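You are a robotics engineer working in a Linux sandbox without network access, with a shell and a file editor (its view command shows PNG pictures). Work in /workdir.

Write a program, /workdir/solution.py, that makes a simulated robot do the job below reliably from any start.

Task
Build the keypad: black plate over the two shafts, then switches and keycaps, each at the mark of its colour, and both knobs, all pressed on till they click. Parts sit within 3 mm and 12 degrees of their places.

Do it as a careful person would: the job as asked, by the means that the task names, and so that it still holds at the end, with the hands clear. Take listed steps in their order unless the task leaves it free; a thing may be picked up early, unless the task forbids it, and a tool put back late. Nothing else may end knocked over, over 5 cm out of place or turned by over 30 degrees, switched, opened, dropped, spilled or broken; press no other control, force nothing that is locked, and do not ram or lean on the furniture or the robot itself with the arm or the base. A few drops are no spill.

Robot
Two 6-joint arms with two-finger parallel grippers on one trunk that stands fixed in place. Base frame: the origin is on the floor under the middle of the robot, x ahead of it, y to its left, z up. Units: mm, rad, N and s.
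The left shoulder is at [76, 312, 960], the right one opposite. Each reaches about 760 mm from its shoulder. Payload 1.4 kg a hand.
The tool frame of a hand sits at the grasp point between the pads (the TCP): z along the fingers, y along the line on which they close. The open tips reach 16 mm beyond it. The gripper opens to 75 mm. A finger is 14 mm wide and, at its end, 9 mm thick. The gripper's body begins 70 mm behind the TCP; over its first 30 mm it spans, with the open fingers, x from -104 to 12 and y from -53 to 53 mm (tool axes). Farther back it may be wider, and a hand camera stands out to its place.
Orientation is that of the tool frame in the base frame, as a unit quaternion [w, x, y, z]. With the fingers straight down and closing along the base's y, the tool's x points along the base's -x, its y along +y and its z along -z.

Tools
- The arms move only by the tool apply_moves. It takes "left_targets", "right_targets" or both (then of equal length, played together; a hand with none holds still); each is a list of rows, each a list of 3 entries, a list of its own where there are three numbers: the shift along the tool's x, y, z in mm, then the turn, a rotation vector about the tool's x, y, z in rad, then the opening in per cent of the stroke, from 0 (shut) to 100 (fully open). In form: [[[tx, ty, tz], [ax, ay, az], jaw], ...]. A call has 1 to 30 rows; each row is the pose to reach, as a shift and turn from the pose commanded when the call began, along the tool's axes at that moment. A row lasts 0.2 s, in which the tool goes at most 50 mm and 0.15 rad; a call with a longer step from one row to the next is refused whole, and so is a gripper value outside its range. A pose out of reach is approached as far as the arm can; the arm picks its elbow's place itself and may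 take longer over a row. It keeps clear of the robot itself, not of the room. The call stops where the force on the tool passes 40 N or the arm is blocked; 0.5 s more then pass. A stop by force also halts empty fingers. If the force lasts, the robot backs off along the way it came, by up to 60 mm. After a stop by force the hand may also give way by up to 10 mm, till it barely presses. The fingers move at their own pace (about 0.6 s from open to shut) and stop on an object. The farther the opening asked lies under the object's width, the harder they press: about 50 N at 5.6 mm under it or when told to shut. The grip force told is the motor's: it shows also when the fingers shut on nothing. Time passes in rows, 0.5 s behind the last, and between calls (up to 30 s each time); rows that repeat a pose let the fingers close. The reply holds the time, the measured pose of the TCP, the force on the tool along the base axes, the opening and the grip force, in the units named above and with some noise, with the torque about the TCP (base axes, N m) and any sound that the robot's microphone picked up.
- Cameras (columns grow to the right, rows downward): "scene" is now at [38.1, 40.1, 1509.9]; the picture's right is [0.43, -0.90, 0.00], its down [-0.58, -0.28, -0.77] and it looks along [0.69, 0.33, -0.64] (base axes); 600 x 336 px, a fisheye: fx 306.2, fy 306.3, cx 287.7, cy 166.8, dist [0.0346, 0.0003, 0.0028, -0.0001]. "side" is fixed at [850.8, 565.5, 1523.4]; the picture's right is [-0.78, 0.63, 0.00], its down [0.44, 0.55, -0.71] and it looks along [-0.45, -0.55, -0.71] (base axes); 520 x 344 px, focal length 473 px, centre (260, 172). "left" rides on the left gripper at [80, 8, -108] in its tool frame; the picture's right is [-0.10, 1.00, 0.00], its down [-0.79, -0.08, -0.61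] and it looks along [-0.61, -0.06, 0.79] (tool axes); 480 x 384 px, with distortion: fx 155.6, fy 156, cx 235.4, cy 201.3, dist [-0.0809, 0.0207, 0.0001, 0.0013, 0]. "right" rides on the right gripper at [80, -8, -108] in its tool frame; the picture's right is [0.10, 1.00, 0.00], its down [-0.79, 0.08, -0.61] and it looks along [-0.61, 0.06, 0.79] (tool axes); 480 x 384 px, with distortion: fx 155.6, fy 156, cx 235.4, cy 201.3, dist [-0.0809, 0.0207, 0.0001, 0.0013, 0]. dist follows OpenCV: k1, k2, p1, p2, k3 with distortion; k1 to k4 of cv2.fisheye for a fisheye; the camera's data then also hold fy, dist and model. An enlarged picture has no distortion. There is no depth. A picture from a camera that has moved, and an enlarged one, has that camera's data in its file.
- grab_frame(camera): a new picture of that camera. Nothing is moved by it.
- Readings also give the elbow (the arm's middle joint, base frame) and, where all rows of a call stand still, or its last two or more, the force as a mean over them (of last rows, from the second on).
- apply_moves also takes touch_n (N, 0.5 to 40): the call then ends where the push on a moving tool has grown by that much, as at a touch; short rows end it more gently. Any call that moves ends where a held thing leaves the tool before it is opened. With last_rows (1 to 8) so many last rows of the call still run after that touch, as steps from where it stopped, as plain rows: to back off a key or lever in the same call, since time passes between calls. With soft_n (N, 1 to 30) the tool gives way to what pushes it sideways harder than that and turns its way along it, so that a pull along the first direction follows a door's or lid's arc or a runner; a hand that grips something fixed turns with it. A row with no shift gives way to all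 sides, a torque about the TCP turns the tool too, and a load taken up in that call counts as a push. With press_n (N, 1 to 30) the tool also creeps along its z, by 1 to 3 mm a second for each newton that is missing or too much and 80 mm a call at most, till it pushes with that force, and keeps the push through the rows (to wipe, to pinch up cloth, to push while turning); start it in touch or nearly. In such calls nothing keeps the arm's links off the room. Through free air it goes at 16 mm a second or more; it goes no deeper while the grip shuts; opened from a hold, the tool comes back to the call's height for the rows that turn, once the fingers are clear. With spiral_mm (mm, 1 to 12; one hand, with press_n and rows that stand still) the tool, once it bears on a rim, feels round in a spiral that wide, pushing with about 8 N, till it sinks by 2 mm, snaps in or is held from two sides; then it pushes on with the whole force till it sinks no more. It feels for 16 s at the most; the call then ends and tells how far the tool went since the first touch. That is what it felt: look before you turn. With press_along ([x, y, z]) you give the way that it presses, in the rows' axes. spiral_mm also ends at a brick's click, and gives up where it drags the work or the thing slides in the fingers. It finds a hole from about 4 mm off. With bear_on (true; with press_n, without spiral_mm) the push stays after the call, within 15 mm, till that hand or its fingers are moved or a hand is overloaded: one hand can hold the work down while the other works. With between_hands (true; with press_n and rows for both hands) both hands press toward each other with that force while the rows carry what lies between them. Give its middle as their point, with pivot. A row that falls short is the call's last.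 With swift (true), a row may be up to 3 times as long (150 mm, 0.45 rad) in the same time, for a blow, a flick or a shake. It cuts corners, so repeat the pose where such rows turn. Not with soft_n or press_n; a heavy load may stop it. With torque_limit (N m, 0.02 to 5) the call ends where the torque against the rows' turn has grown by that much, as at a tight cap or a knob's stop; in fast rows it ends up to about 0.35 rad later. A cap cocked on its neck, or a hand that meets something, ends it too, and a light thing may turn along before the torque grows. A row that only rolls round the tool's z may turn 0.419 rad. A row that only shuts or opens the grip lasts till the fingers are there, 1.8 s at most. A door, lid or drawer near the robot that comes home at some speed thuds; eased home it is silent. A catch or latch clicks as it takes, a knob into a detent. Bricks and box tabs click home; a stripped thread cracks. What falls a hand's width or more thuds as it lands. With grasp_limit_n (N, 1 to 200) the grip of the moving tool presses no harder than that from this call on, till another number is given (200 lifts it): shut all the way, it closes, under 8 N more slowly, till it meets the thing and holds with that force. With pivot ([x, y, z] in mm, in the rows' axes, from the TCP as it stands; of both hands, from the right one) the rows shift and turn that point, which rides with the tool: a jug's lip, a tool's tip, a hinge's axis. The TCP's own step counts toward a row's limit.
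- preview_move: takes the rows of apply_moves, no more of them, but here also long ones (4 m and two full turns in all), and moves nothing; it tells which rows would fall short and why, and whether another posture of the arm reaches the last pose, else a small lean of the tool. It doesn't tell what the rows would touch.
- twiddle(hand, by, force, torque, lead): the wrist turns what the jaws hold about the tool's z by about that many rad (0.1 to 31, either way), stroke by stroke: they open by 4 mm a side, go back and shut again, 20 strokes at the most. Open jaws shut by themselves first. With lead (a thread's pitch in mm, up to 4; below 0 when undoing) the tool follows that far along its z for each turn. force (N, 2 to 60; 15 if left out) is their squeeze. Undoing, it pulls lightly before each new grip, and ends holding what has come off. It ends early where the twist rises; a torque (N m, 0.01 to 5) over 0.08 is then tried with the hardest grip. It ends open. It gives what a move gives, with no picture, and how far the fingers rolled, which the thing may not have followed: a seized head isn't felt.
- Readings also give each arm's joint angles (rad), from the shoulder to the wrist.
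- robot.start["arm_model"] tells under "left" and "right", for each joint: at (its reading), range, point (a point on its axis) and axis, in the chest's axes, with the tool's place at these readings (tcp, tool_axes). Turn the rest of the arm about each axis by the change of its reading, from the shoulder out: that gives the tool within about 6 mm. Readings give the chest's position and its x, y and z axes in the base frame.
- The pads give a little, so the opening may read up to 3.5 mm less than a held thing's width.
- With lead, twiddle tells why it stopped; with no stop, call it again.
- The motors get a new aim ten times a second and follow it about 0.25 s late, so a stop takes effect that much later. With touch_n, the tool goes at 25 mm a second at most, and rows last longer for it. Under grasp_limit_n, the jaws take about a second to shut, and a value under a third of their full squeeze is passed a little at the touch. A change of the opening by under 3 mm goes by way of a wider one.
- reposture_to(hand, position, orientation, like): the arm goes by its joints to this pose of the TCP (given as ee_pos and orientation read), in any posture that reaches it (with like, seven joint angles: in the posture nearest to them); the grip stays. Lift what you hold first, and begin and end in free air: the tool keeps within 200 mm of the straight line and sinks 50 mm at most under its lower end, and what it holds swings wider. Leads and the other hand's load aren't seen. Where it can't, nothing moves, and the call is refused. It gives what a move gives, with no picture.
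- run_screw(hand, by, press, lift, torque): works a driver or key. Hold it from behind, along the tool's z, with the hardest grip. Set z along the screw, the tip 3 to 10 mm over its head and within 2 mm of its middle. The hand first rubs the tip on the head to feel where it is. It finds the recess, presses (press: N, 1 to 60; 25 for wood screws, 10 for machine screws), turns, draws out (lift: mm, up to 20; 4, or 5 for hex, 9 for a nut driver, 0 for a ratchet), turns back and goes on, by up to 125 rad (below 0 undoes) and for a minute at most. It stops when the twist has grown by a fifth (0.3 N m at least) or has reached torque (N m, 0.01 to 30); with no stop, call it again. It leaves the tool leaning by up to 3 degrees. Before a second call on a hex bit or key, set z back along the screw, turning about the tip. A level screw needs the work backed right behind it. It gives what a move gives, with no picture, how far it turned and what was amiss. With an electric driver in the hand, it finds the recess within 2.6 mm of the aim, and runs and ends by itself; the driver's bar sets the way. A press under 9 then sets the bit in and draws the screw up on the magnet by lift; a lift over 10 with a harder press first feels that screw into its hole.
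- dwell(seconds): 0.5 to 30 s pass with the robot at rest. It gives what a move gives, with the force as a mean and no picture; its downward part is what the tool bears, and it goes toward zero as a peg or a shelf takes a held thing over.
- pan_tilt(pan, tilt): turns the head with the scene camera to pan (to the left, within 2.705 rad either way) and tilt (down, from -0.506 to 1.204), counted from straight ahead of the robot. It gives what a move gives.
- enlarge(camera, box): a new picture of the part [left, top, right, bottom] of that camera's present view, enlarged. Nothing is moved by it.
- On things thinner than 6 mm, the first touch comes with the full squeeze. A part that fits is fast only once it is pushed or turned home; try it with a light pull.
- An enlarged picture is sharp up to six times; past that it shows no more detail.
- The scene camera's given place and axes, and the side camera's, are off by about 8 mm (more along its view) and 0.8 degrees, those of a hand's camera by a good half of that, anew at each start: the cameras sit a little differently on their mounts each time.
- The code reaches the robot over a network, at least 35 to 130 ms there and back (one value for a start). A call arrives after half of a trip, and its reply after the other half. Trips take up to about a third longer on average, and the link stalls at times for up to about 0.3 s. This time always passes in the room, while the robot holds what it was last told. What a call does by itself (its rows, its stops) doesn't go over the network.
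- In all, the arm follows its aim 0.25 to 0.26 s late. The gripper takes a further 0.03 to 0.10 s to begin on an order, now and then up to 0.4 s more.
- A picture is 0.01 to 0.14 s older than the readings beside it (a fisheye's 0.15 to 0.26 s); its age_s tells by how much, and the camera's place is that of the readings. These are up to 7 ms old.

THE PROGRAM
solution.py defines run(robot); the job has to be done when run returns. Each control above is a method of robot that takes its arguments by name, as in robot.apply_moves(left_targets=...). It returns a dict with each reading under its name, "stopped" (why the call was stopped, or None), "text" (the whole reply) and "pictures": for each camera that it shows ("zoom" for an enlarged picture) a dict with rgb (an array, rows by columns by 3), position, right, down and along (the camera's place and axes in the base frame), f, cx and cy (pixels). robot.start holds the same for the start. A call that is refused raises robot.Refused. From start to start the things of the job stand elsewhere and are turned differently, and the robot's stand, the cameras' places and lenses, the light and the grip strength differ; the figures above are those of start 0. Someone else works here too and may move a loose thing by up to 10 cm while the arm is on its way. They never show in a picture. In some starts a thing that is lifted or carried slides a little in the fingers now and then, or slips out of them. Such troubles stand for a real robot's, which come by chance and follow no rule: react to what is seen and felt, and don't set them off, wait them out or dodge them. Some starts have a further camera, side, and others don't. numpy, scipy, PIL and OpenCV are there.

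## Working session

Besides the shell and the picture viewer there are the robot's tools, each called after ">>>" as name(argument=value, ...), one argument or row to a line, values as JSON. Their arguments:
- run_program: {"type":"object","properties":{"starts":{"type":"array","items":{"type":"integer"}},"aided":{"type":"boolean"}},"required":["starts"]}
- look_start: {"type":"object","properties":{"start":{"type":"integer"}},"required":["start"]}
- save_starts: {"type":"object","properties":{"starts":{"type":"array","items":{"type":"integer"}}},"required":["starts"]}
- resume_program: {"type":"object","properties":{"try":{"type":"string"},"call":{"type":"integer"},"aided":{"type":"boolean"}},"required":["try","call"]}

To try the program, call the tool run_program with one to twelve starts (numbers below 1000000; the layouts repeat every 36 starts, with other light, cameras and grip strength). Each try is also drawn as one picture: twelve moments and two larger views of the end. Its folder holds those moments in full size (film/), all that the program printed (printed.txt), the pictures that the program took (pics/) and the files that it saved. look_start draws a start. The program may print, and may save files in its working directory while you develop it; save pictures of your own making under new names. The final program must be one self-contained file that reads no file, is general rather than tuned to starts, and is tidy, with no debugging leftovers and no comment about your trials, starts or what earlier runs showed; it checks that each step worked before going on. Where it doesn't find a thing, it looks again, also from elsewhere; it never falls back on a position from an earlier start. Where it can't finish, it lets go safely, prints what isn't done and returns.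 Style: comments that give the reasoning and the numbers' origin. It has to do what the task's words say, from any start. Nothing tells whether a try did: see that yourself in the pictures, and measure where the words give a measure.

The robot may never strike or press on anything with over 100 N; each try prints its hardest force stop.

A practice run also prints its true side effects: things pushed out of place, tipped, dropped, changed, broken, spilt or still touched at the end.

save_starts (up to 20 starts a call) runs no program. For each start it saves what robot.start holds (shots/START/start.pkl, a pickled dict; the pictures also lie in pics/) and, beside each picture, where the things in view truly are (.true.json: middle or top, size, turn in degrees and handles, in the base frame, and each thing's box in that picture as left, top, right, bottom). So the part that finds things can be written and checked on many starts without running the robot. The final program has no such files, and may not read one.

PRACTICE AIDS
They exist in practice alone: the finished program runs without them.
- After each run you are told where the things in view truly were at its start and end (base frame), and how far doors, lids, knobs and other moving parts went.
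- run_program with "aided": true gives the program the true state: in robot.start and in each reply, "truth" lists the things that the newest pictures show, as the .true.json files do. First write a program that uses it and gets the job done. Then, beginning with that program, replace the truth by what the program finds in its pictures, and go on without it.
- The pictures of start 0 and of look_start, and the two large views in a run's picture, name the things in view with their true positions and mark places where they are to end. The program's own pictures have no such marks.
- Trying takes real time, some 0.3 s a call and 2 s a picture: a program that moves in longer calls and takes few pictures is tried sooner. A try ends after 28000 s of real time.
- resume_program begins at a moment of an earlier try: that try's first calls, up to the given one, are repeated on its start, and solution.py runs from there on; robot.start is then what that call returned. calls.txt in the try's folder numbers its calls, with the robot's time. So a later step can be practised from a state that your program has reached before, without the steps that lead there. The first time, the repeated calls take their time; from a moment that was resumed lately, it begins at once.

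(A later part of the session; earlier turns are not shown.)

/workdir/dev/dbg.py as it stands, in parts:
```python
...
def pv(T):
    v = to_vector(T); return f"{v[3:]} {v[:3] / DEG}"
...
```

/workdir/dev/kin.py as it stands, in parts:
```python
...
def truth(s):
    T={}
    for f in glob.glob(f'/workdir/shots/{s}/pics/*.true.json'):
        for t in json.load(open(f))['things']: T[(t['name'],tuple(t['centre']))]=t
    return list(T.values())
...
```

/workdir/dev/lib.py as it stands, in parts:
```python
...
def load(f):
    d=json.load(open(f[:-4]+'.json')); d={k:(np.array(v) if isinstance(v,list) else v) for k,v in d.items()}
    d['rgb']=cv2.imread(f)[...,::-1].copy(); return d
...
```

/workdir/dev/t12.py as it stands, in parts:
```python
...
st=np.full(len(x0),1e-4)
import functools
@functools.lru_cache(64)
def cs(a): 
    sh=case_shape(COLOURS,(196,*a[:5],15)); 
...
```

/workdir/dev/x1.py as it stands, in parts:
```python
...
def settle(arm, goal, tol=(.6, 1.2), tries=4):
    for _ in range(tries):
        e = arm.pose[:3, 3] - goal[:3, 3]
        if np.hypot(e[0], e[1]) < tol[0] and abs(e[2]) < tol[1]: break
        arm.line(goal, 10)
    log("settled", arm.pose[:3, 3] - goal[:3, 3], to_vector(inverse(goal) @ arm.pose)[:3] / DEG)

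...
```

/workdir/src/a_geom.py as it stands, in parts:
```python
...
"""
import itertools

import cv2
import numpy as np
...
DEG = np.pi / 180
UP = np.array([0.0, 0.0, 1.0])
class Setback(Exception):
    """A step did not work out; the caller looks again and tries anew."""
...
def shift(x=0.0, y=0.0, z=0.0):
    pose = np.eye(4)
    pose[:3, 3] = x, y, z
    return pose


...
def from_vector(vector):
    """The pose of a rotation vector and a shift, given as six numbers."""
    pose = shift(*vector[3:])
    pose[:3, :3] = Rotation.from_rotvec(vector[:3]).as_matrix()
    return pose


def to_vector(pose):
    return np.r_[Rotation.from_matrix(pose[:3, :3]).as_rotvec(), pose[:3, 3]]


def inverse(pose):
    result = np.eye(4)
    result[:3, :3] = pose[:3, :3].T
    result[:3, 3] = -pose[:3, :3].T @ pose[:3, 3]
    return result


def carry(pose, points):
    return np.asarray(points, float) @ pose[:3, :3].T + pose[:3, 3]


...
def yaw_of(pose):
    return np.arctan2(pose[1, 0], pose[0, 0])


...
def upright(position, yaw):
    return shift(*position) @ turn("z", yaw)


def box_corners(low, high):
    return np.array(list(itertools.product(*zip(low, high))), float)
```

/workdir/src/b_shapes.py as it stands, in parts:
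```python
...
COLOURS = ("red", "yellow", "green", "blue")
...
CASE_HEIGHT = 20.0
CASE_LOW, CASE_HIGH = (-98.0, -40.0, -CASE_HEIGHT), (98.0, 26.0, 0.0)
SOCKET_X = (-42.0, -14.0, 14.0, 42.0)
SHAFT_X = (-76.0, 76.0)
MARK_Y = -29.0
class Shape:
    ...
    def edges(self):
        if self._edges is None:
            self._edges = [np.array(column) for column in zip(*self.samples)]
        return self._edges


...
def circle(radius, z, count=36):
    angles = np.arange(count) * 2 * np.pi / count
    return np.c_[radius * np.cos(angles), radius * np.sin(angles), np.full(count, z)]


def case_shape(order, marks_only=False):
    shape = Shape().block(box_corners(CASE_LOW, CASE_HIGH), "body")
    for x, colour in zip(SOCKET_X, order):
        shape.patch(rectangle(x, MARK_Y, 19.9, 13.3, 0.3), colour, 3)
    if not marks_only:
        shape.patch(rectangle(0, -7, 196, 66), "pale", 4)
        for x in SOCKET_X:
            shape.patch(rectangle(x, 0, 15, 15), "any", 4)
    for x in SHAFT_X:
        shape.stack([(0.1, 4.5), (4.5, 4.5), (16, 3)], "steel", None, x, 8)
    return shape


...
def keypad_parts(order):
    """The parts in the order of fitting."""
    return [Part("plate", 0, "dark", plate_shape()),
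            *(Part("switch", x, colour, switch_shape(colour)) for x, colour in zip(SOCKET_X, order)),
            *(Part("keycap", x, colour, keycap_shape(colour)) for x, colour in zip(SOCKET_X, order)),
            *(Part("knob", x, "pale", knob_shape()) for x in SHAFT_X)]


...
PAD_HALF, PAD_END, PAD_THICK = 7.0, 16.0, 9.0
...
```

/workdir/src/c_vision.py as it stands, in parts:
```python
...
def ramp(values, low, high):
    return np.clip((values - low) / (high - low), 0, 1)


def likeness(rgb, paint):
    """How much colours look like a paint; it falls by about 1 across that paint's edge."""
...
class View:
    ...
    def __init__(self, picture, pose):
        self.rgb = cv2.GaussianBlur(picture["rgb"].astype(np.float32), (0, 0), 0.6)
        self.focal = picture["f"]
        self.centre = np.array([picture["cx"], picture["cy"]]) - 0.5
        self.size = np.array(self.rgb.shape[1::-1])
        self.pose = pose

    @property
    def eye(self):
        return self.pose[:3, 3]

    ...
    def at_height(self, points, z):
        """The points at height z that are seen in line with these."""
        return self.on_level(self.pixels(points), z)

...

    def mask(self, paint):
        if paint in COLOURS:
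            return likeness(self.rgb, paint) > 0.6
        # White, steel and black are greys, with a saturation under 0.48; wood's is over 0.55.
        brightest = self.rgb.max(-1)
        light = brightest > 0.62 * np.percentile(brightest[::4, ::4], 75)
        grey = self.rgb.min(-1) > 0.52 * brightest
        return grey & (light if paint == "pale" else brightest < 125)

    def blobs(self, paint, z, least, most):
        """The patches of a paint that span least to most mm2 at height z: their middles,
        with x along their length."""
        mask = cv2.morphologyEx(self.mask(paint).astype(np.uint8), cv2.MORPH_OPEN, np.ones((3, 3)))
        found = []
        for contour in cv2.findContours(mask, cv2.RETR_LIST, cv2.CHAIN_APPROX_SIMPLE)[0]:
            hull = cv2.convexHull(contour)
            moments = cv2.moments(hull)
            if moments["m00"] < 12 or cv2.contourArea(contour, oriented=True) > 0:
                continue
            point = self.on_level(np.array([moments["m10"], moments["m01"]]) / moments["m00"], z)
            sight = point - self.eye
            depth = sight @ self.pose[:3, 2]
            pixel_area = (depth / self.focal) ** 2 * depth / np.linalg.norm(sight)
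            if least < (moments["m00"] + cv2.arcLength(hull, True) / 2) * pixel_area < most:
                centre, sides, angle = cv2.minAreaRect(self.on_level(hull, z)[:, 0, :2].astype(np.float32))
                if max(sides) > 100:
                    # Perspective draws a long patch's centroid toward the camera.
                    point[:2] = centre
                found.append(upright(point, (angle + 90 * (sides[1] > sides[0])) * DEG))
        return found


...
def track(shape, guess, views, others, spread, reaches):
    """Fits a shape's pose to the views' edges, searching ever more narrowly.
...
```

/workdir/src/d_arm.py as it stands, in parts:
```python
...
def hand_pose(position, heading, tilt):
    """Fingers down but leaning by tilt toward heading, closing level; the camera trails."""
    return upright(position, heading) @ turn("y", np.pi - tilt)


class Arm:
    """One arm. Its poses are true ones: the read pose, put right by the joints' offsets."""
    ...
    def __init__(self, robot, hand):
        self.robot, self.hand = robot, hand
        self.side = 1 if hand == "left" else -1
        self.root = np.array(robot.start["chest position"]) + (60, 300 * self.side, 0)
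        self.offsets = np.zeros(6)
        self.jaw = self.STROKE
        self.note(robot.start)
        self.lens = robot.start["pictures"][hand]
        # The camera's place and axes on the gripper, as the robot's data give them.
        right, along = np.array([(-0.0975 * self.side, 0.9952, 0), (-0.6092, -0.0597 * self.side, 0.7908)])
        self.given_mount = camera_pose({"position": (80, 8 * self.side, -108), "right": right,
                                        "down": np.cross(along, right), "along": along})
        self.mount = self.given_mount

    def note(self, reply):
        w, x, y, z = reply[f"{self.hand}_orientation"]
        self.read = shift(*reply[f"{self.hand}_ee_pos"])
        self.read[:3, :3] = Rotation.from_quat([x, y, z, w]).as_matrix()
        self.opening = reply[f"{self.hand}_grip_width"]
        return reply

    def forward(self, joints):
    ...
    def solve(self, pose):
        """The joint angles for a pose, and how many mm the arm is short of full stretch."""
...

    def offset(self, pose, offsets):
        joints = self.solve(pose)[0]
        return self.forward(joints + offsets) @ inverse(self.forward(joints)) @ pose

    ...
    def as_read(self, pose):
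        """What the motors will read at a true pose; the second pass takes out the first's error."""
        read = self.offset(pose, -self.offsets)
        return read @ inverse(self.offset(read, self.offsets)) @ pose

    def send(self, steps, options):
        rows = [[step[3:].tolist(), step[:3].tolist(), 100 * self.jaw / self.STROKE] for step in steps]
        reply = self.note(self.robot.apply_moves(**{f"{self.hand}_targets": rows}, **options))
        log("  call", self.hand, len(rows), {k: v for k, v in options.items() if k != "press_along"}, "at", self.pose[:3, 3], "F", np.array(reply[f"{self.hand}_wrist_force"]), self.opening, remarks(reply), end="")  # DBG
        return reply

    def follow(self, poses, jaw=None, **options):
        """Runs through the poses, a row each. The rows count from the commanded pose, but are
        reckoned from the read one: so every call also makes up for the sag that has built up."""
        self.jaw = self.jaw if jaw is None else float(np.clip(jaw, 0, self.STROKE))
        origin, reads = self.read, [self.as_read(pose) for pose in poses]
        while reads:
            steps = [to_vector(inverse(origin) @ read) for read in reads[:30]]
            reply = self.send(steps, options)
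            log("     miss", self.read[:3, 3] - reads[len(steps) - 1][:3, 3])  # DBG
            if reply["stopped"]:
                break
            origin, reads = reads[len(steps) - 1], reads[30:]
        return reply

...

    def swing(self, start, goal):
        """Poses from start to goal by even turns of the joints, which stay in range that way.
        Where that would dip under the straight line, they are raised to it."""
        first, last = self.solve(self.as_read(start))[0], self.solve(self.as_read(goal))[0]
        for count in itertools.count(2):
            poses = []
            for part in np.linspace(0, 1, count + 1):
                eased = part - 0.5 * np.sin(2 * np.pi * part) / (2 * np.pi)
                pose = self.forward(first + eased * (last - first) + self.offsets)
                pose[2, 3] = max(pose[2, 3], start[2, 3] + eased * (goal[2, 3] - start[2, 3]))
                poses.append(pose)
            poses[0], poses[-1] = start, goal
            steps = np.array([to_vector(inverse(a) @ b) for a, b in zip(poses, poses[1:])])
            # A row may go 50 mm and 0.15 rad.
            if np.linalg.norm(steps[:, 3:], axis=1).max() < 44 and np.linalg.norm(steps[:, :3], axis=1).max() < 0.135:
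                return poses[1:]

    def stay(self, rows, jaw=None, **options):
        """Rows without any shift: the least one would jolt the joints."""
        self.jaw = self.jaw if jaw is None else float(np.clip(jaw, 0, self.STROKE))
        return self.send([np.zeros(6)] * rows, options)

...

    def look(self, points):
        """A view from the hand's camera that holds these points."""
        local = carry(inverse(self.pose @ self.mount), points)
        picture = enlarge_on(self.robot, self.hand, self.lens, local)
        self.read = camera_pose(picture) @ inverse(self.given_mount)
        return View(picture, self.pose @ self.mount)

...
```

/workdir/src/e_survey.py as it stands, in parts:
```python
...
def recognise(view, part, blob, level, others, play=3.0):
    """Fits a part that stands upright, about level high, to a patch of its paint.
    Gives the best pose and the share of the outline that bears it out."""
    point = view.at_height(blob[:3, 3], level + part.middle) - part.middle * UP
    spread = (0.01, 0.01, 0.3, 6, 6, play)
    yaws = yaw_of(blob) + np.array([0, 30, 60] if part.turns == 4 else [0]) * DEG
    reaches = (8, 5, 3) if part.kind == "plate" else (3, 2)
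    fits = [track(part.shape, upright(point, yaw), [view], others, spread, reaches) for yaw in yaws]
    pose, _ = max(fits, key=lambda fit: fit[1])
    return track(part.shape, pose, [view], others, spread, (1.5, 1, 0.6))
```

```bash
cd /workdir; python3 - <<'EOF'
s=open('src/c_vision.py').read()
i=s.index('    def mask('); j=s.index('    def blobs(')
s=s[:i]+'''    @functools.cache
    def mask(self, paint):
        if paint in COLOURS:
            return likeness(self.rgb, paint) > 0.6
        # White, steel and black are greys, with a saturation under 0.48; wood's is over 0.55.
        brightest = self.rgb.max(-1)
        grey = (self.rgb.min(-1) > 0.52 * brightest) & ~self.mask("blue") & ~self.mask("green")
        if paint == "pale":
            return grey & (brightest > 0.55 * np.percentile(brightest[::4, ::4], 75))
        return grey & (brightest < 125)

'''+s[j:]
s=s.replace('''    @functools.cache
    def mask(self, paint):''','''    def paint_mask(self, paint):''')
s=s.replace('''        self.pose = pose

''','''        self.pose = pose
        self.mask = functools.cache(self.paint_mask)

''',1)
open('src/c_vision.py','w').write(s)
s=open('src/a_geom.py').read()
s=s.replace("import itertools\n","import functools\nimport itertools\n")
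s=s.replace('''def box_corners''','''def level_off(pose):
    return upright(pose[:3, 3], yaw_of(pose))


def distance(first, second):
    """Between two poses, seen from above."""
    return np.linalg.norm(first[:2, 3] - second[:2, 3])


def box_corners''')
open('src/a_geom.py','w').write(s)

s=open('src/e_survey.py').read()
s=s.replace('''    return track(part.shape, pose, [view], others, spread, (1.5, 1, 0.6))
''','''    pose, share = track(part.shape, pose, [view], others, spread, (1.5, 1, 0.6))
    if part.kind == "knob":
        # A ring has the same rim, but not the same middle.
        pixels = view.pixels(carry(pose, circle(2, part.middle, 8))).round().astype(int).clip(0, view.size - 1)
        share *= 0.4 + 0.6 * view.mask("pale")[pixels[:, 1], pixels[:, 0]].mean()
    return pose, share


def patches_of(view, part, level):
    least, most = (3000, 9000) if part.kind == "plate" else (90, 750)
    return view.blobs(part.paint, level + part.middle, least, most)
''')
open('src/e_survey.py','w').write(s)

s=open('src/d_arm.py').read()
s=s.replace('''        self.jaw = self.STROKE
        self.note(robot.start)''','''        self.jaw = self.STROKE
        self.calibrated = False
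        self.clicks = 0
        self.aim = None
        self.note(robot.start)''')
s=s.replace('''        self.opening = reply[f"{self.hand}_grip_width"]
''','''        self.opening = reply[f"{self.hand}_grip_width"]
        self.clicks += bool(re.search("snap|click", str(reply.get("heard"))))
''')
s=s.replace('''    def offset(self, pose, offsets):''','''    def strain(self, pose):
        """A cost for a pose near the arm's limits; infinite beyond them. The command has to lie
        up to 10 mm and 3 degrees past the pose, to make up for sag and friction."""
        joints, slack = self.solve(pose)
        joints -= self.offsets
        room = np.delete(np.minimum(joints - self.LOW, self.HIGH - joints), 2).min()
        room = min(room, self.HIGH[2] - joints[2])
        if slack < 4 or room < 0.05:
            return np.inf
        return 2 * ramp(slack, 25, 4) ** 2 + ramp(room, 0.2, 0.05) ** 2

    def offset(self, pose, offsets):''')
i=s.index('    def follow('); j=s.index('    def swing(')
s=s[:i]+'''    def follow(self, poses, jaw=None, pressing=False):
        """Runs through the poses, a row each. The rows count from the commanded pose, but are
        reckoned from the read one: so every call also makes up for the sag that has built up.
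        After pressing they are reckoned from the aim, which the tool was kept from reaching."""
        self.jaw = self.jaw if jaw is None else float(np.clip(jaw, 0, self.STROKE))
        origin, reads = self.read if self.aim is None else self.aim, [self.as_read(pose) for pose in poses]
        self.aim = None
        for first in range(0, len(reads), 30):
            rows = reads[first:first + 30]
            stopped = self.send([to_vector(inverse(origin) @ read) for read in rows])["stopped"]
            origin = rows[-1]
            log("     miss", pv(shift(*(self.read[:3, 3] - origin[:3, 3])) @ from_vector(np.r_[to_vector(inverse(origin) @ self.read)[:3], 0, 0, 0])))  # DBG
            if pressing: keep("press", (self.hand, origin, self.read, self.force))  # DBG
            if stopped:
                raise Setback(f"the {self.hand} arm stopped: {stopped}")
        self.aim = origin if pressing else None

    def line(self, goal, pace=30.0, jaw=None):
        """A straight move at pace mm a row, and one more row to settle."""
        start = self.pose if self.aim is None else self.offset(self.aim, self.offsets)
        way = to_vector(inverse(start) @ goal)
        count = int(np.ceil(max(np.linalg.norm(way[3:]) / pace, np.linalg.norm(way[:3]) / 0.1, 1e-3)))
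        self.follow([start @ from_vector(way * part) for part in [*np.linspace(0, 1, count + 1)[1:], 1]], jaw)

    def press(self, goal, start, end):
        """Aims from start down to end mm under goal, 3 mm a row. The joints are a spring of
        about 0.35 N/mm, so the depth of the aim sets the force and bounds it."""
        depths = [*np.arange(start, end, 3.0), end, end]
        self.follow([shift(z=-depth) @ goal for depth in depths], pressing=True)

'''+s[j:]
i=s.index('    def stay('); j=s.index('    def look(')
s=s[:i]+'''    def grip(self, jaw):
        """Moves the fingers alone. The least shift in the rows would jolt the joints."""
        self.jaw = float(np.clip(jaw, 0, self.STROKE))
        self.send([np.zeros(6)] * 4)

'''+s[j:]
s=s.replace("def send(self, steps, options):","def send(self, steps):").replace(''': rows}, **options))''',''': rows}))''')
s=s.replace('''{k: v for k, v in options.items() if k != "press_along"}, ''','')
s=s.replace('''        self.clicks +=''','''        self.force = np.r_[reply[f"{self.hand}_wrist_force"], reply[f"{self.hand}_wrist_torque"]]  # DBG
        self.clicks +=''')
open('src/d_arm.py','w').write(s)
s=open('src/a_geom.py').read()
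s=s.replace("import itertools\n","import itertools\nimport re\n")
open('src/a_geom.py','w').write(s)
EOF
cat > src/f_bench.py <<'EOF'


# ------------------------------------------------------------------ what is known of the table

# The beam that carries the arms. A hand comes from above, so it counts down to the floor.
BEAM = np.eye(4), (-200, -436, 0), (163, 436, 863)
# Unknown things near the work, such as folded glasses, are taken to be this high.
CLUTTER_HEIGHT = 42.0
REST_HEIGHT = 12.0


def box_distance(points, pose, low, high):
    local = carry(inverse(pose), points)
    beyond = np.maximum(low - local, local - high)
    return np.linalg.norm(beyond.clip(0), axis=-1) + beyond.max(-1).clip(None, 0)


class Bench:
    """The case, the parts, and whatever else the hands must keep clear of."""

    def __init__(self, case, order):
        self.case, self.order = level_off(case), order
        self.level = case[2, 3] - CASE_HEIGHT
        self.parts = keypad_parts(order)
        self.plate = self.parts[0]
        self.rest = None
        self.ground = np.zeros((0, 2), np.float32)
        self.mistakes = []
        self.clutter = None

    def fitted(self):
        return [(part.shape, self.case @ part.seat) for part in self.parts if part.home]

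    def scenery(self, without=None):
        """The shapes that may hide something, with their poses."""
        loose = [(part.shape, part.pose) for part in self.parts
                 if not part.home and part.pose is not None and part is not without]
        return [(case_shape(self.order), self.case), *self.fitted(), *loose]

    def boxes(self, without=None):
        boxes = [BEAM, (self.case, CASE_LOW, CASE_HIGH)]
        boxes += [(self.case, (x - 4, -4, 0), (x + 4, 4, 16)) for x in SHAFT_X]
        boxes += [(pose, shape.corners.min(0), shape.corners.max(0)) for shape, pose in self.scenery(without)[1:]]
        if self.rest is not None:
            boxes += [(self.rest, (x - 5, -24, -REST_HEIGHT), (x + 5, 24, 0)) for x in (-60, 60)]
        return boxes

    def room(self, points, boxes):
        """How far each point is from the nearest thing."""
        gaps = np.min([box_distance(points, *box) for box in boxes], axis=0)
        if self.clutter is None:
            return gaps
        view, spaces = self.clutter
        feet = np.c_[points[:, :2], np.full(len(points), self.level)]
        columns, rows = view.pixels(feet).astype(int).clip(0, view.size - 1).T
        return np.minimum(gaps, np.maximum(spaces[rows, columns], points[:, 2] - self.level - CLUTTER_HEIGHT))

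    def map_clutter(self, view):
        """Whatever is neither wood nor a known thing. Glare pales the wood and shade darkens it,
        but only other things are both paler and darker."""
        hue, saturation, value = cv2.cvtColor(view.rgb / 255, cv2.COLOR_RGB2HSV).transpose(2, 0, 1)
        mask = ((saturation < 0.45) | (abs(hue - 26) > 16)
                | (saturation < 0.72) & (value < 0.6 * np.median(value))).astype(np.uint8)
        for pose, low, high in self.boxes():
            corners = carry(pose, box_corners(np.subtract(low, 7), np.add(high, 7)))
            cv2.fillConvexPoly(mask, cv2.convexHull(view.pixels(corners).astype(np.int32)), 0)
        mask = cv2.morphologyEx(mask, cv2.MORPH_OPEN, np.ones((3, 3)))
        millimetres = (view.eye[2] - self.level) / view.focal
        self.clutter = view, cv2.distanceTransform(1 - mask, cv2.DIST_L2, 3) * millimetres - 2

    def sightings(self, view, part, others):
        """Where in the view the part may be: (score, pose)."""
        # The marks and the parts already fitted have the same paints.
        taken = [carry(self.case, (x, MARK_Y, 0)) for x in SOCKET_X]
        taken += [carry(self.case @ other.seat, (0, 0, other.middle)) for other in self.parts if other.home]
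        taken += [carry(self.case, (x, 0, 0)) for x in SOCKET_X]
        found = []
        for blob in patches_of(view, part, self.level):
            if distance(blob, self.case) > 550 or any(
                    np.linalg.norm(view.at_height(blob[:3, 3], point[2]) - point) < 7 for point in taken):
                continue
            local = carry(inverse(self.case), view.at_height(blob[:3, 3], self.case[2, 3] + part.middle))
            if (local[:2] > CASE_LOW[:2]).all() and (local[:2] < CASE_HIGH[:2]).all():
                level, play = self.case[2, 3] + 2, 5
            elif part.kind == "plate":
                level, play = self.level + REST_HEIGHT / 2, 8
            else:
                level, play = self.level, 3
            pose, share = recognise(view, part, blob, level, others, play)
            if all(name != part.name or distance(pose, place) > 20 for name, place in self.mistakes):
                # The parts are laid out round the case; a look-alike far off is less likely one.
                found.append((share - 0.5 * ramp(distance(pose, self.case), 350, 550), pose))
        return found

    def identify(self, view, parts, others, least):
        """Gives each of these parts the best place that no other part has."""
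        seen = {part.name: self.sightings(view, part, others) for part in parts}
        claims = [(score, part, pose) for part in parts for score, pose in seen[part.name]]
        for score, part, pose in sorted(claims, key=lambda claim: -claim[0]):
            if score > least and part.pose is None and all(
                    other.home or other.pose is None or distance(other.pose, pose) > 13 for other in self.parts):
                part.pose = pose
                log("found", part.name, pv(pose), score)  # DBG
        if self.rest is None and self.plate.pose is not None and not self.plate.home:
            self.rest = level_off(self.plate.pose)
        # The table is convex, so it is known to reach as far as any of the things has stood.
        places = [self.case, *(part.pose for part in parts if part.pose is not None
                               and distance(part.pose, self.case) < 400)]
        self.ground = np.vstack([self.ground, [pose[:2, 3] for pose in places]]).astype(np.float32)

    def free_spots(self, part, rank):
        """Places on the table with room for the part and the fingers, the lowest in rank first."""
        hull = cv2.convexHull(self.ground)
        low, high = self.ground.min(0), self.ground.max(0)
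        grid = [(x, y, self.level) for x in np.arange(low[0], high[0], 10) for y in np.arange(low[1], high[1], 10)
                if cv2.pointPolygonTest(hull, (float(x), float(y)), True) > -10]
        grid = np.array(grid).reshape(-1, 3)
        room = self.room(grid + 5 * UP, self.boxes(part))
        spots = []
        for index in np.argsort([rank(point) + 6 * max(0, 50 - gap) for point, gap in zip(grid, room)]):
            if room[index] > 28 and all(np.linalg.norm(grid[index] - spot) > 45 for spot in spots):
                spots.append(grid[index])
        return spots
EOF
cat > src/g_plan.py <<'EOF'


# ------------------------------------------------------------------ choosing arm and grip

# The fingers lean forward to reach far. Beyond 52 degrees the camera would meet the table,
# and at -30 the gripper's body comes as near to it.
TILTS = np.array([-30, -20, -10, 0, 8, 15, 22, 28, 33, 38, 42, 46, 49, 52]) * DEG
HOVER = 65.0
# The fingers open this much wider than a part to take it, and to let it go in its seat.
TAKE_GAP, LEAVE_GAP = 9.0, 4.0
# The cost of putting a part down and taking it again, against 1 for a lean of 38 degrees.
RELAY = 3.0


@functools.cache
def hand_points(opening):
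    """Points over the fingers, the gripper's body and the camera, in the tool frame."""
    sections = ((PAD_END, -7, 9), (8, -7, 9), (0, -14, 9), (-15, -26, 9), (-32, -47, 14), (-49, -68, 21))
    fingers = [(x, side * (opening / 2 + out), z) for z, back, thick in sections
               for x in np.linspace(back, PAD_HALF, 3) for out in (0, thick) for side in (-1, 1)]
    body = itertools.product(np.linspace(-104, 12, 5), np.linspace(-53, 53, 5), (-70, -100))
    return np.array([*fingers, *body, *box_corners((69, -19, -119), (91, 19, -97))])


def tilt_of(hand):
    return np.arctan2(-hand[2, 0], -hand[2, 2])


def grip_pose(part, tilt):
    """The hand in the frame of a standing part, heading along its x. The pads' lowest corner lies
    behind the part's axis by so much that the patch which they cover is centred on it."""
    hand = hand_pose((0, 0, 0), 0, tilt)
    side = PAD_HALF if tilt >= 0 else -PAD_HALF
    corner = np.array([-side * ramp(abs(tilt), 45 * DEG, 0), 0, part.low])
    return shift(*corner - carry(hand, (side, 0, PAD_END))) @ hand


class Planner:
    """Weighs the ways to get one part to its seat."""

    def __init__(self, bench, arms, part, failures):
        self.bench, self.arms, self.part, self.failures = bench, arms, part, failures
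        self.boxes = bench.boxes(part)
        self.best_seat = functools.cache(self.seat_for)

    def cost(self, arm, hand, gap, extra=None):
        cost = max(arm.strain(hand), arm.strain(shift(z=HOVER) @ hand))
        if cost == np.inf:
            return cost
        points = carry(hand, hand_points(self.part.width + gap))
        room = self.bench.room(points if extra is None else np.vstack([points, extra]), self.boxes)
        # The camera has to see the part too.
        sight = carry(hand, np.linspace((0, 0, 10), arm.mount[:3, 3], 12)[2:])
        hidden = ramp(self.bench.room(sight, self.boxes).min(), 3, -5)
        tried = sum(other is arm and distance(hand, pose) < 25 and np.trace(inverse(pose) @ hand) > 3.9
                    for other, pose in self.failures)
        return (cost + ((tilt_of(hand) - 12 * DEG) / (26 * DEG)) ** 2 + 2 * hidden + 1.5 * tried
                + ramp(room.min(), 6, 1) + 2 * max(0, 1 - room.min()))

    def seat_for(self, arm, tilt):
        """The cheapest way round for the seat, with the hand at this tilt: (cost, seat)."""
        grip = grip_pose(self.part, tilt)
        # The flatter the hand, the flatter the camera's view of the case.
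        flat = 4 * ramp(tilt, 35 * DEG, 50 * DEG)
        return min(((self.cost(arm, self.bench.case @ seat @ grip, LEAVE_GAP) + flat, seat)
                    for seat in self.part.turned(self.part.seat)), key=lambda option: option[0])

    def grasps(self, pose):
        """(cost, arm, tilt, hand) for all the ways to take the part from this pose."""
        for arm, tilt, turned in itertools.product(self.arms, TILTS, self.part.turned(pose)):
            hand = turned @ grip_pose(self.part, tilt)
            cost = self.cost(arm, hand, TAKE_GAP)
            if cost < np.inf:
                yield cost, arm, tilt, hand

    def direct(self, grasps):
        return min(((cost + self.best_seat(arm, tilt)[0], arm, tilt, hand) for cost, arm, tilt, hand in grasps),
                   key=lambda option: option[0], default=(np.inf, None, None, None))

    def lay_down(self, arm, held):
        """The best pose in which to put the held part on the table: (cost, hand)."""
        part, tilt = self.part, tilt_of(inverse(held))
        fitter = min(self.arms, key=lambda other: min(self.best_seat(other, each)[0] for each in TILTS))
        # Both hands work best some 350 mm from their shoulders.
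        spots = self.bench.free_spots(part, lambda spot: max(abs(np.hypot(*(spot - other.root)[:2]) - 350)
                                                             for other in (arm, fitter)))
        outline = part.shape.edges[0][::4]
        best = (np.inf, None)
        for spot in spots[:6]:
            ahead = np.arctan2(*(spot - arm.root)[1::-1])
            options = [upright(spot, ahead + turned * DEG) for turned in range(-90, 91, 15)]
            costs = [self.cost(arm, pose @ inverse(held), TAKE_GAP, carry(pose, outline)) for pose in options]
            for index in np.argsort(costs)[:1 if part.kind == "knob" else 5]:
                if costs[index] < best[0]:
                    cost = costs[index] + self.direct(self.grasps(options[index]))[0]
                    best = min(best, (cost, options[index] @ inverse(held)), key=lambda option: option[0])
        return best

    def plan(self):
        """The arm, its pose on the part, and the seat; or no seat, where the part is to be
        put down elsewhere first."""
        grasps = list(self.grasps(self.part.pose))
        if not grasps:
            raise Setback(f"the {self.part.name} is out of reach")
        cost, arm, tilt, hand = self.direct(grasps)
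        first, helper, _, grasp = min(grasps, key=lambda option: option[0])
        if cost > first + RELAY:
            onward = self.lay_down(helper, inverse(grasp) @ self.part.pose)[0]
            if cost > first + RELAY + onward:
                log("plan relay", self.part.name, helper.hand, tilt_of(grasp) / DEG, first, onward, "direct", cost)  # DBG
                return helper, grasp, None
        if cost == np.inf:
            raise Setback(f"no hand can bring the {self.part.name} to its seat")
        log("plan", self.part.name, arm.hand, tilt / DEG, cost, "seat", self.best_seat(arm, tilt)[0], yaw_of(self.best_seat(arm, tilt)[1]) / DEG)  # DBG
        return arm, hand, self.best_seat(arm, tilt)[1]
EOF
sed -i 's/^def case_shape(order, marks_only=False):/@functools.cache\ndef case_shape(order, marks_only=False):/' src/b_shapes.py
cat > dev/t19.py <<'EOF'
exec(open('/workdir/dev/lib.py').read())
import sys,time; sys.path.insert(0,'dev'); from kin import truth
msgs=[]
def log(*a,**k): msgs.append(a)
class Rb: pass
for s in map(int,sys.argv[1:]) if sys.argv[1:] else range(36):
    rb=Rb(); rb.start=pickle.load(open(f'shots/{s}/start.pkl','rb')); arms=[Arm(rb,'left'),Arm(rb,'right')]
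    T=truth(s); c=[t for t in T if t['name']=='keypad case'][0]
    b=Bench(upright([*c['centre'][:2],780],c['yaw']*DEG)@shift(0,7),COLOURS); used=[]
    for p in b.parts:
        t=[t for t in T if all(w in t['name'].split() for w in p.name.split()) and t['name']!='plate rest' and t not in used and (p.kind!='switch' or 'plate' not in t['name'])][0]; used.append(t)
        p.pose=upright([*t['centre'][:2],t['foot_top_z'][0]],t['yaw']*DEG)
    b.rest=b.plate.pose; b.ground=np.array([b.case[:2,3],*[p.pose[:2,3] for p in b.parts]],np.float32)
    o='%2d '%s; t0=time.time()
    for p in b.parts:
        o+=' '+p.kind[:2]+':'
        try:
            for k in range(3):
                pl=Planner(b,arms,p,[]); arm,hand,seat=pl.plan(); m=msgs[-1]
                o+='%s%d'%(arm.hand[0].upper(),round(tilt_of(hand)/DEG))
                if seat is not None:
                    o+=('|' if abs(np.sin(yaw_of(seat)))>.7 and p.kind!='knob' else '')+('(%.0f)'%m[4] if m[4]>2.5 else ''); break
                held=inverse(hand)@p.pose; p.pose=pl.lay_down(arm,held)[1]@held; o+=('(%.0f)'%m[4] if m[4]>3 else '')+'>'
        except Setback as e: o+='FAIL'
        p.home=True
    print(o,'%.0fs'%(time.time()-t0),flush=True)
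EOF
python3 dev/t19.py $(seq 0 17) > /tmp/a.txt & python3 dev/t19.py $(seq 18 35) > /tmp/b.txt; wait; cat /tmp/a.txt /tmp/b.txt
```

```text
 0  pl:L52(15) sw:L22| sw:L28| sw:L28| sw:L33| ke:L33|(4) ke:L28|(6) ke:R15>L28|(6) ke:L33|(7) kn:L38(3) kn:L33 41s
 1  pl:R22(3) sw:L28| sw:L28| sw:L28| sw:L33| ke:R22 ke:R15 ke:R15 ke:R15 kn:R22 kn:R15 10s
 2  pl:L-30(35) sw:L15 sw:L15 sw:L15 sw:L15 ke:L0 ke:L15 ke:L15 ke:L15 kn:L15 kn:L15 11s
 3  pl:L15(3) sw:L15 sw:L15 sw:L15 sw:L15 ke:L15 ke:L15 ke:L22 ke:R15 kn:L28 kn:R15 12s
 4  pl:L15(3) sw:L15 sw:L15 sw:L15 sw:L15 ke:L15 ke:L15 ke:R15 ke:R15 kn:L28 kn:R15 11s
 5  pl:R15(3) sw:L28| sw:L28| sw:L22| sw:L22| ke:R28 ke:R22 ke:R15 ke:R15 kn:R33 kn:R15 9s
 6  pl:L22(3) sw:L15 sw:L15| sw:L22 sw:L22| ke:L22 ke:L22 ke:R15>L22 ke:R15>L28 kn:R33>L15 kn:R33 66s
 7  pl:L15(3) sw:L15 sw:L15 sw:L15| sw:L22| ke:L15 ke:L15 ke:R33(3) ke:R33 kn:R38(3) kn:R38(3) 7s
 8  pl:R15(3) sw:L28| sw:L28| sw:L28| sw:L22| ke:R15 ke:R15 ke:R0(3) ke:R15 kn:R22 kn:R15 11s
 9  pl:R15(3) sw:L22| sw:L15| sw:L15| sw:L15| ke:R0 ke:R15 ke:R0 ke:R-10(4) kn:R15 kn:R15 11s
10  pl:R15(3) sw:L38|(5) sw:L52(4)>R15 sw:L28| sw:L33| ke:R15 ke:R15 ke:R15 ke:R22 kn:R15 kn:R28 32s
11  pl:R15(3) sw:L38|(4) sw:R22 sw:L33|(3) sw:L33| ke:R22 ke:R15 ke:R-20>R15 ke:R15 kn:R28 kn:R15 26s
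12  pl:R15(3) sw:L46|(8) sw:L28| sw:R15 sw:L28| ke:R22 ke:R15 ke:L-10>R15 ke:R15 kn:R28 kn:R15 34s
13  pl:L15(4) sw:L15| sw:L15 sw:L0(17) sw:L15 ke:L15 ke:L15 ke:L0(3) ke:L15 kn:L15 kn:L15 10s
14  pl:R22(3) sw:L38|(4) sw:L49|(10) sw:L38|(4) sw:L38|(4) ke:R33 ke:R28 ke:R22 ke:R15 kn:R33(3) kn:R15 43s
15  pl:R15(3) sw:R15| sw:R15 sw:R15 sw:R33(3) ke:R15 ke:R15 ke:R15 ke:R15 kn:R15 kn:R15 16s
16  pl:R15(3) sw:R15 sw:L42|(6) sw:L33|(3) sw:R22 ke:R22 ke:R15 ke:R15 ke:R15 kn:R22 kn:R15 14s
17  pl:L22(3) sw:L15 sw:L15| sw:L22| sw:R15 ke:L28 ke:L22 ke:R22 ke:R15 kn:R28 kn:R15 8s
18  pl:R15(3) sw:R42|(7) sw:R28 sw:R15 sw:R38(4) ke:R15 ke:R15 ke:R15 ke:R15 kn:R22 kn:R15 20s
19  pl:R22(3) sw:L33|(3) sw:FAIL sw:L33| sw:L33| ke:R33 ke:R28 ke:R22 ke:R15 kn:R38(3) kn:R15 7s
20  pl:L28(4) sw:L22| sw:L22| sw:L22| sw:L28| ke:L22 ke:L28 ke:L33 ke:L33(3) kn:L33 kn:R28 16s
21  pl:R22(3) sw:L22| sw:L15| sw:L15| sw:L15| ke:R28 ke:R22 ke:R15 ke:R15 kn:L28 kn:R15 12s
22  pl:L28(4) sw:L15| sw:L22| sw:L22| sw:L22| ke:L28 ke:L28 ke:R38(4) ke:R33 kn:R28>L15 kn:R22 35s
23  pl:R15(3) sw:R28 sw:L52(4)>R15 sw:L22| sw:L22| ke:R15 ke:R15 ke:R22 ke:R28 kn:R15 kn:L33 15s
24  pl:L-30(10) sw:L28| sw:L33| sw:L33|(3) sw:L38|(5) ke:L28|(3) ke:L33|(6) ke:R38|(9) ke:R38|(8) kn:R33>L28 kn:R38(3) 61s
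25  pl:L28(4) sw:L15| sw:L22| sw:L28| sw:L33| ke:L22 ke:L22 ke:L33 ke:R22>L33 kn:R42(5) kn:R33 28s
26  pl:R15(3) sw:L52|(25) sw:L38|(6) sw:L33| sw:L33| ke:R28 ke:R22 ke:R15 ke:R15 kn:R33 kn:R15 16s
27  pl:L33(4) sw:L22| sw:L22| sw:L28| sw:L28| ke:L28 ke:L33 ke:L33(3) ke:L38(4) kn:R28>L15 kn:R33 39s
28  pl:R15(3) sw:R28| sw:R46(9) sw:R15 sw:L38|(4) ke:R22 ke:R15 ke:R15 ke:R15 kn:R28 kn:R15 21s
29  pl:R15(3) sw:R28| sw:R33 sw:L33| sw:R15 ke:R15 ke:R15 ke:R-10(3) ke:R15 kn:R15 kn:R0 11s
30  pl:R15(3) sw:L33|(3) sw:L46|(8) sw:L22| sw:L28| ke:R15 ke:R15 ke:R0(3) ke:R15 kn:R15 kn:R15 19s
31  pl:R15(3) sw:R42|(6) sw:L42|(6) sw:L38|(4) sw:R28 ke:R22 ke:R15 ke:R15 ke:R15 kn:R28 kn:R15 23s
32  pl:R15(3) sw:L28| sw:L28| sw:L38|(4) sw:L33| ke:R15 ke:R15 ke:R22 ke:R28 kn:R15 kn:R33 8s
33  pl:L15(3) sw:L15 sw:L15 sw:L15| sw:R15 ke:R22 ke:R15 ke:R15 ke:R15 kn:R22 kn:R15 9s
34  pl:L15(3) sw:L15| sw:L15 sw:L15 sw:L15 ke:L15 ke:L15 ke:L15 ke:L8 kn:L15 kn:L15 9s
35  pl:L15(3) sw:L15 sw:L15 sw:L15 sw:L0 ke:L-10 ke:L15 ke:L15 ke:L15 kn:L15 kn:L22 12s
```

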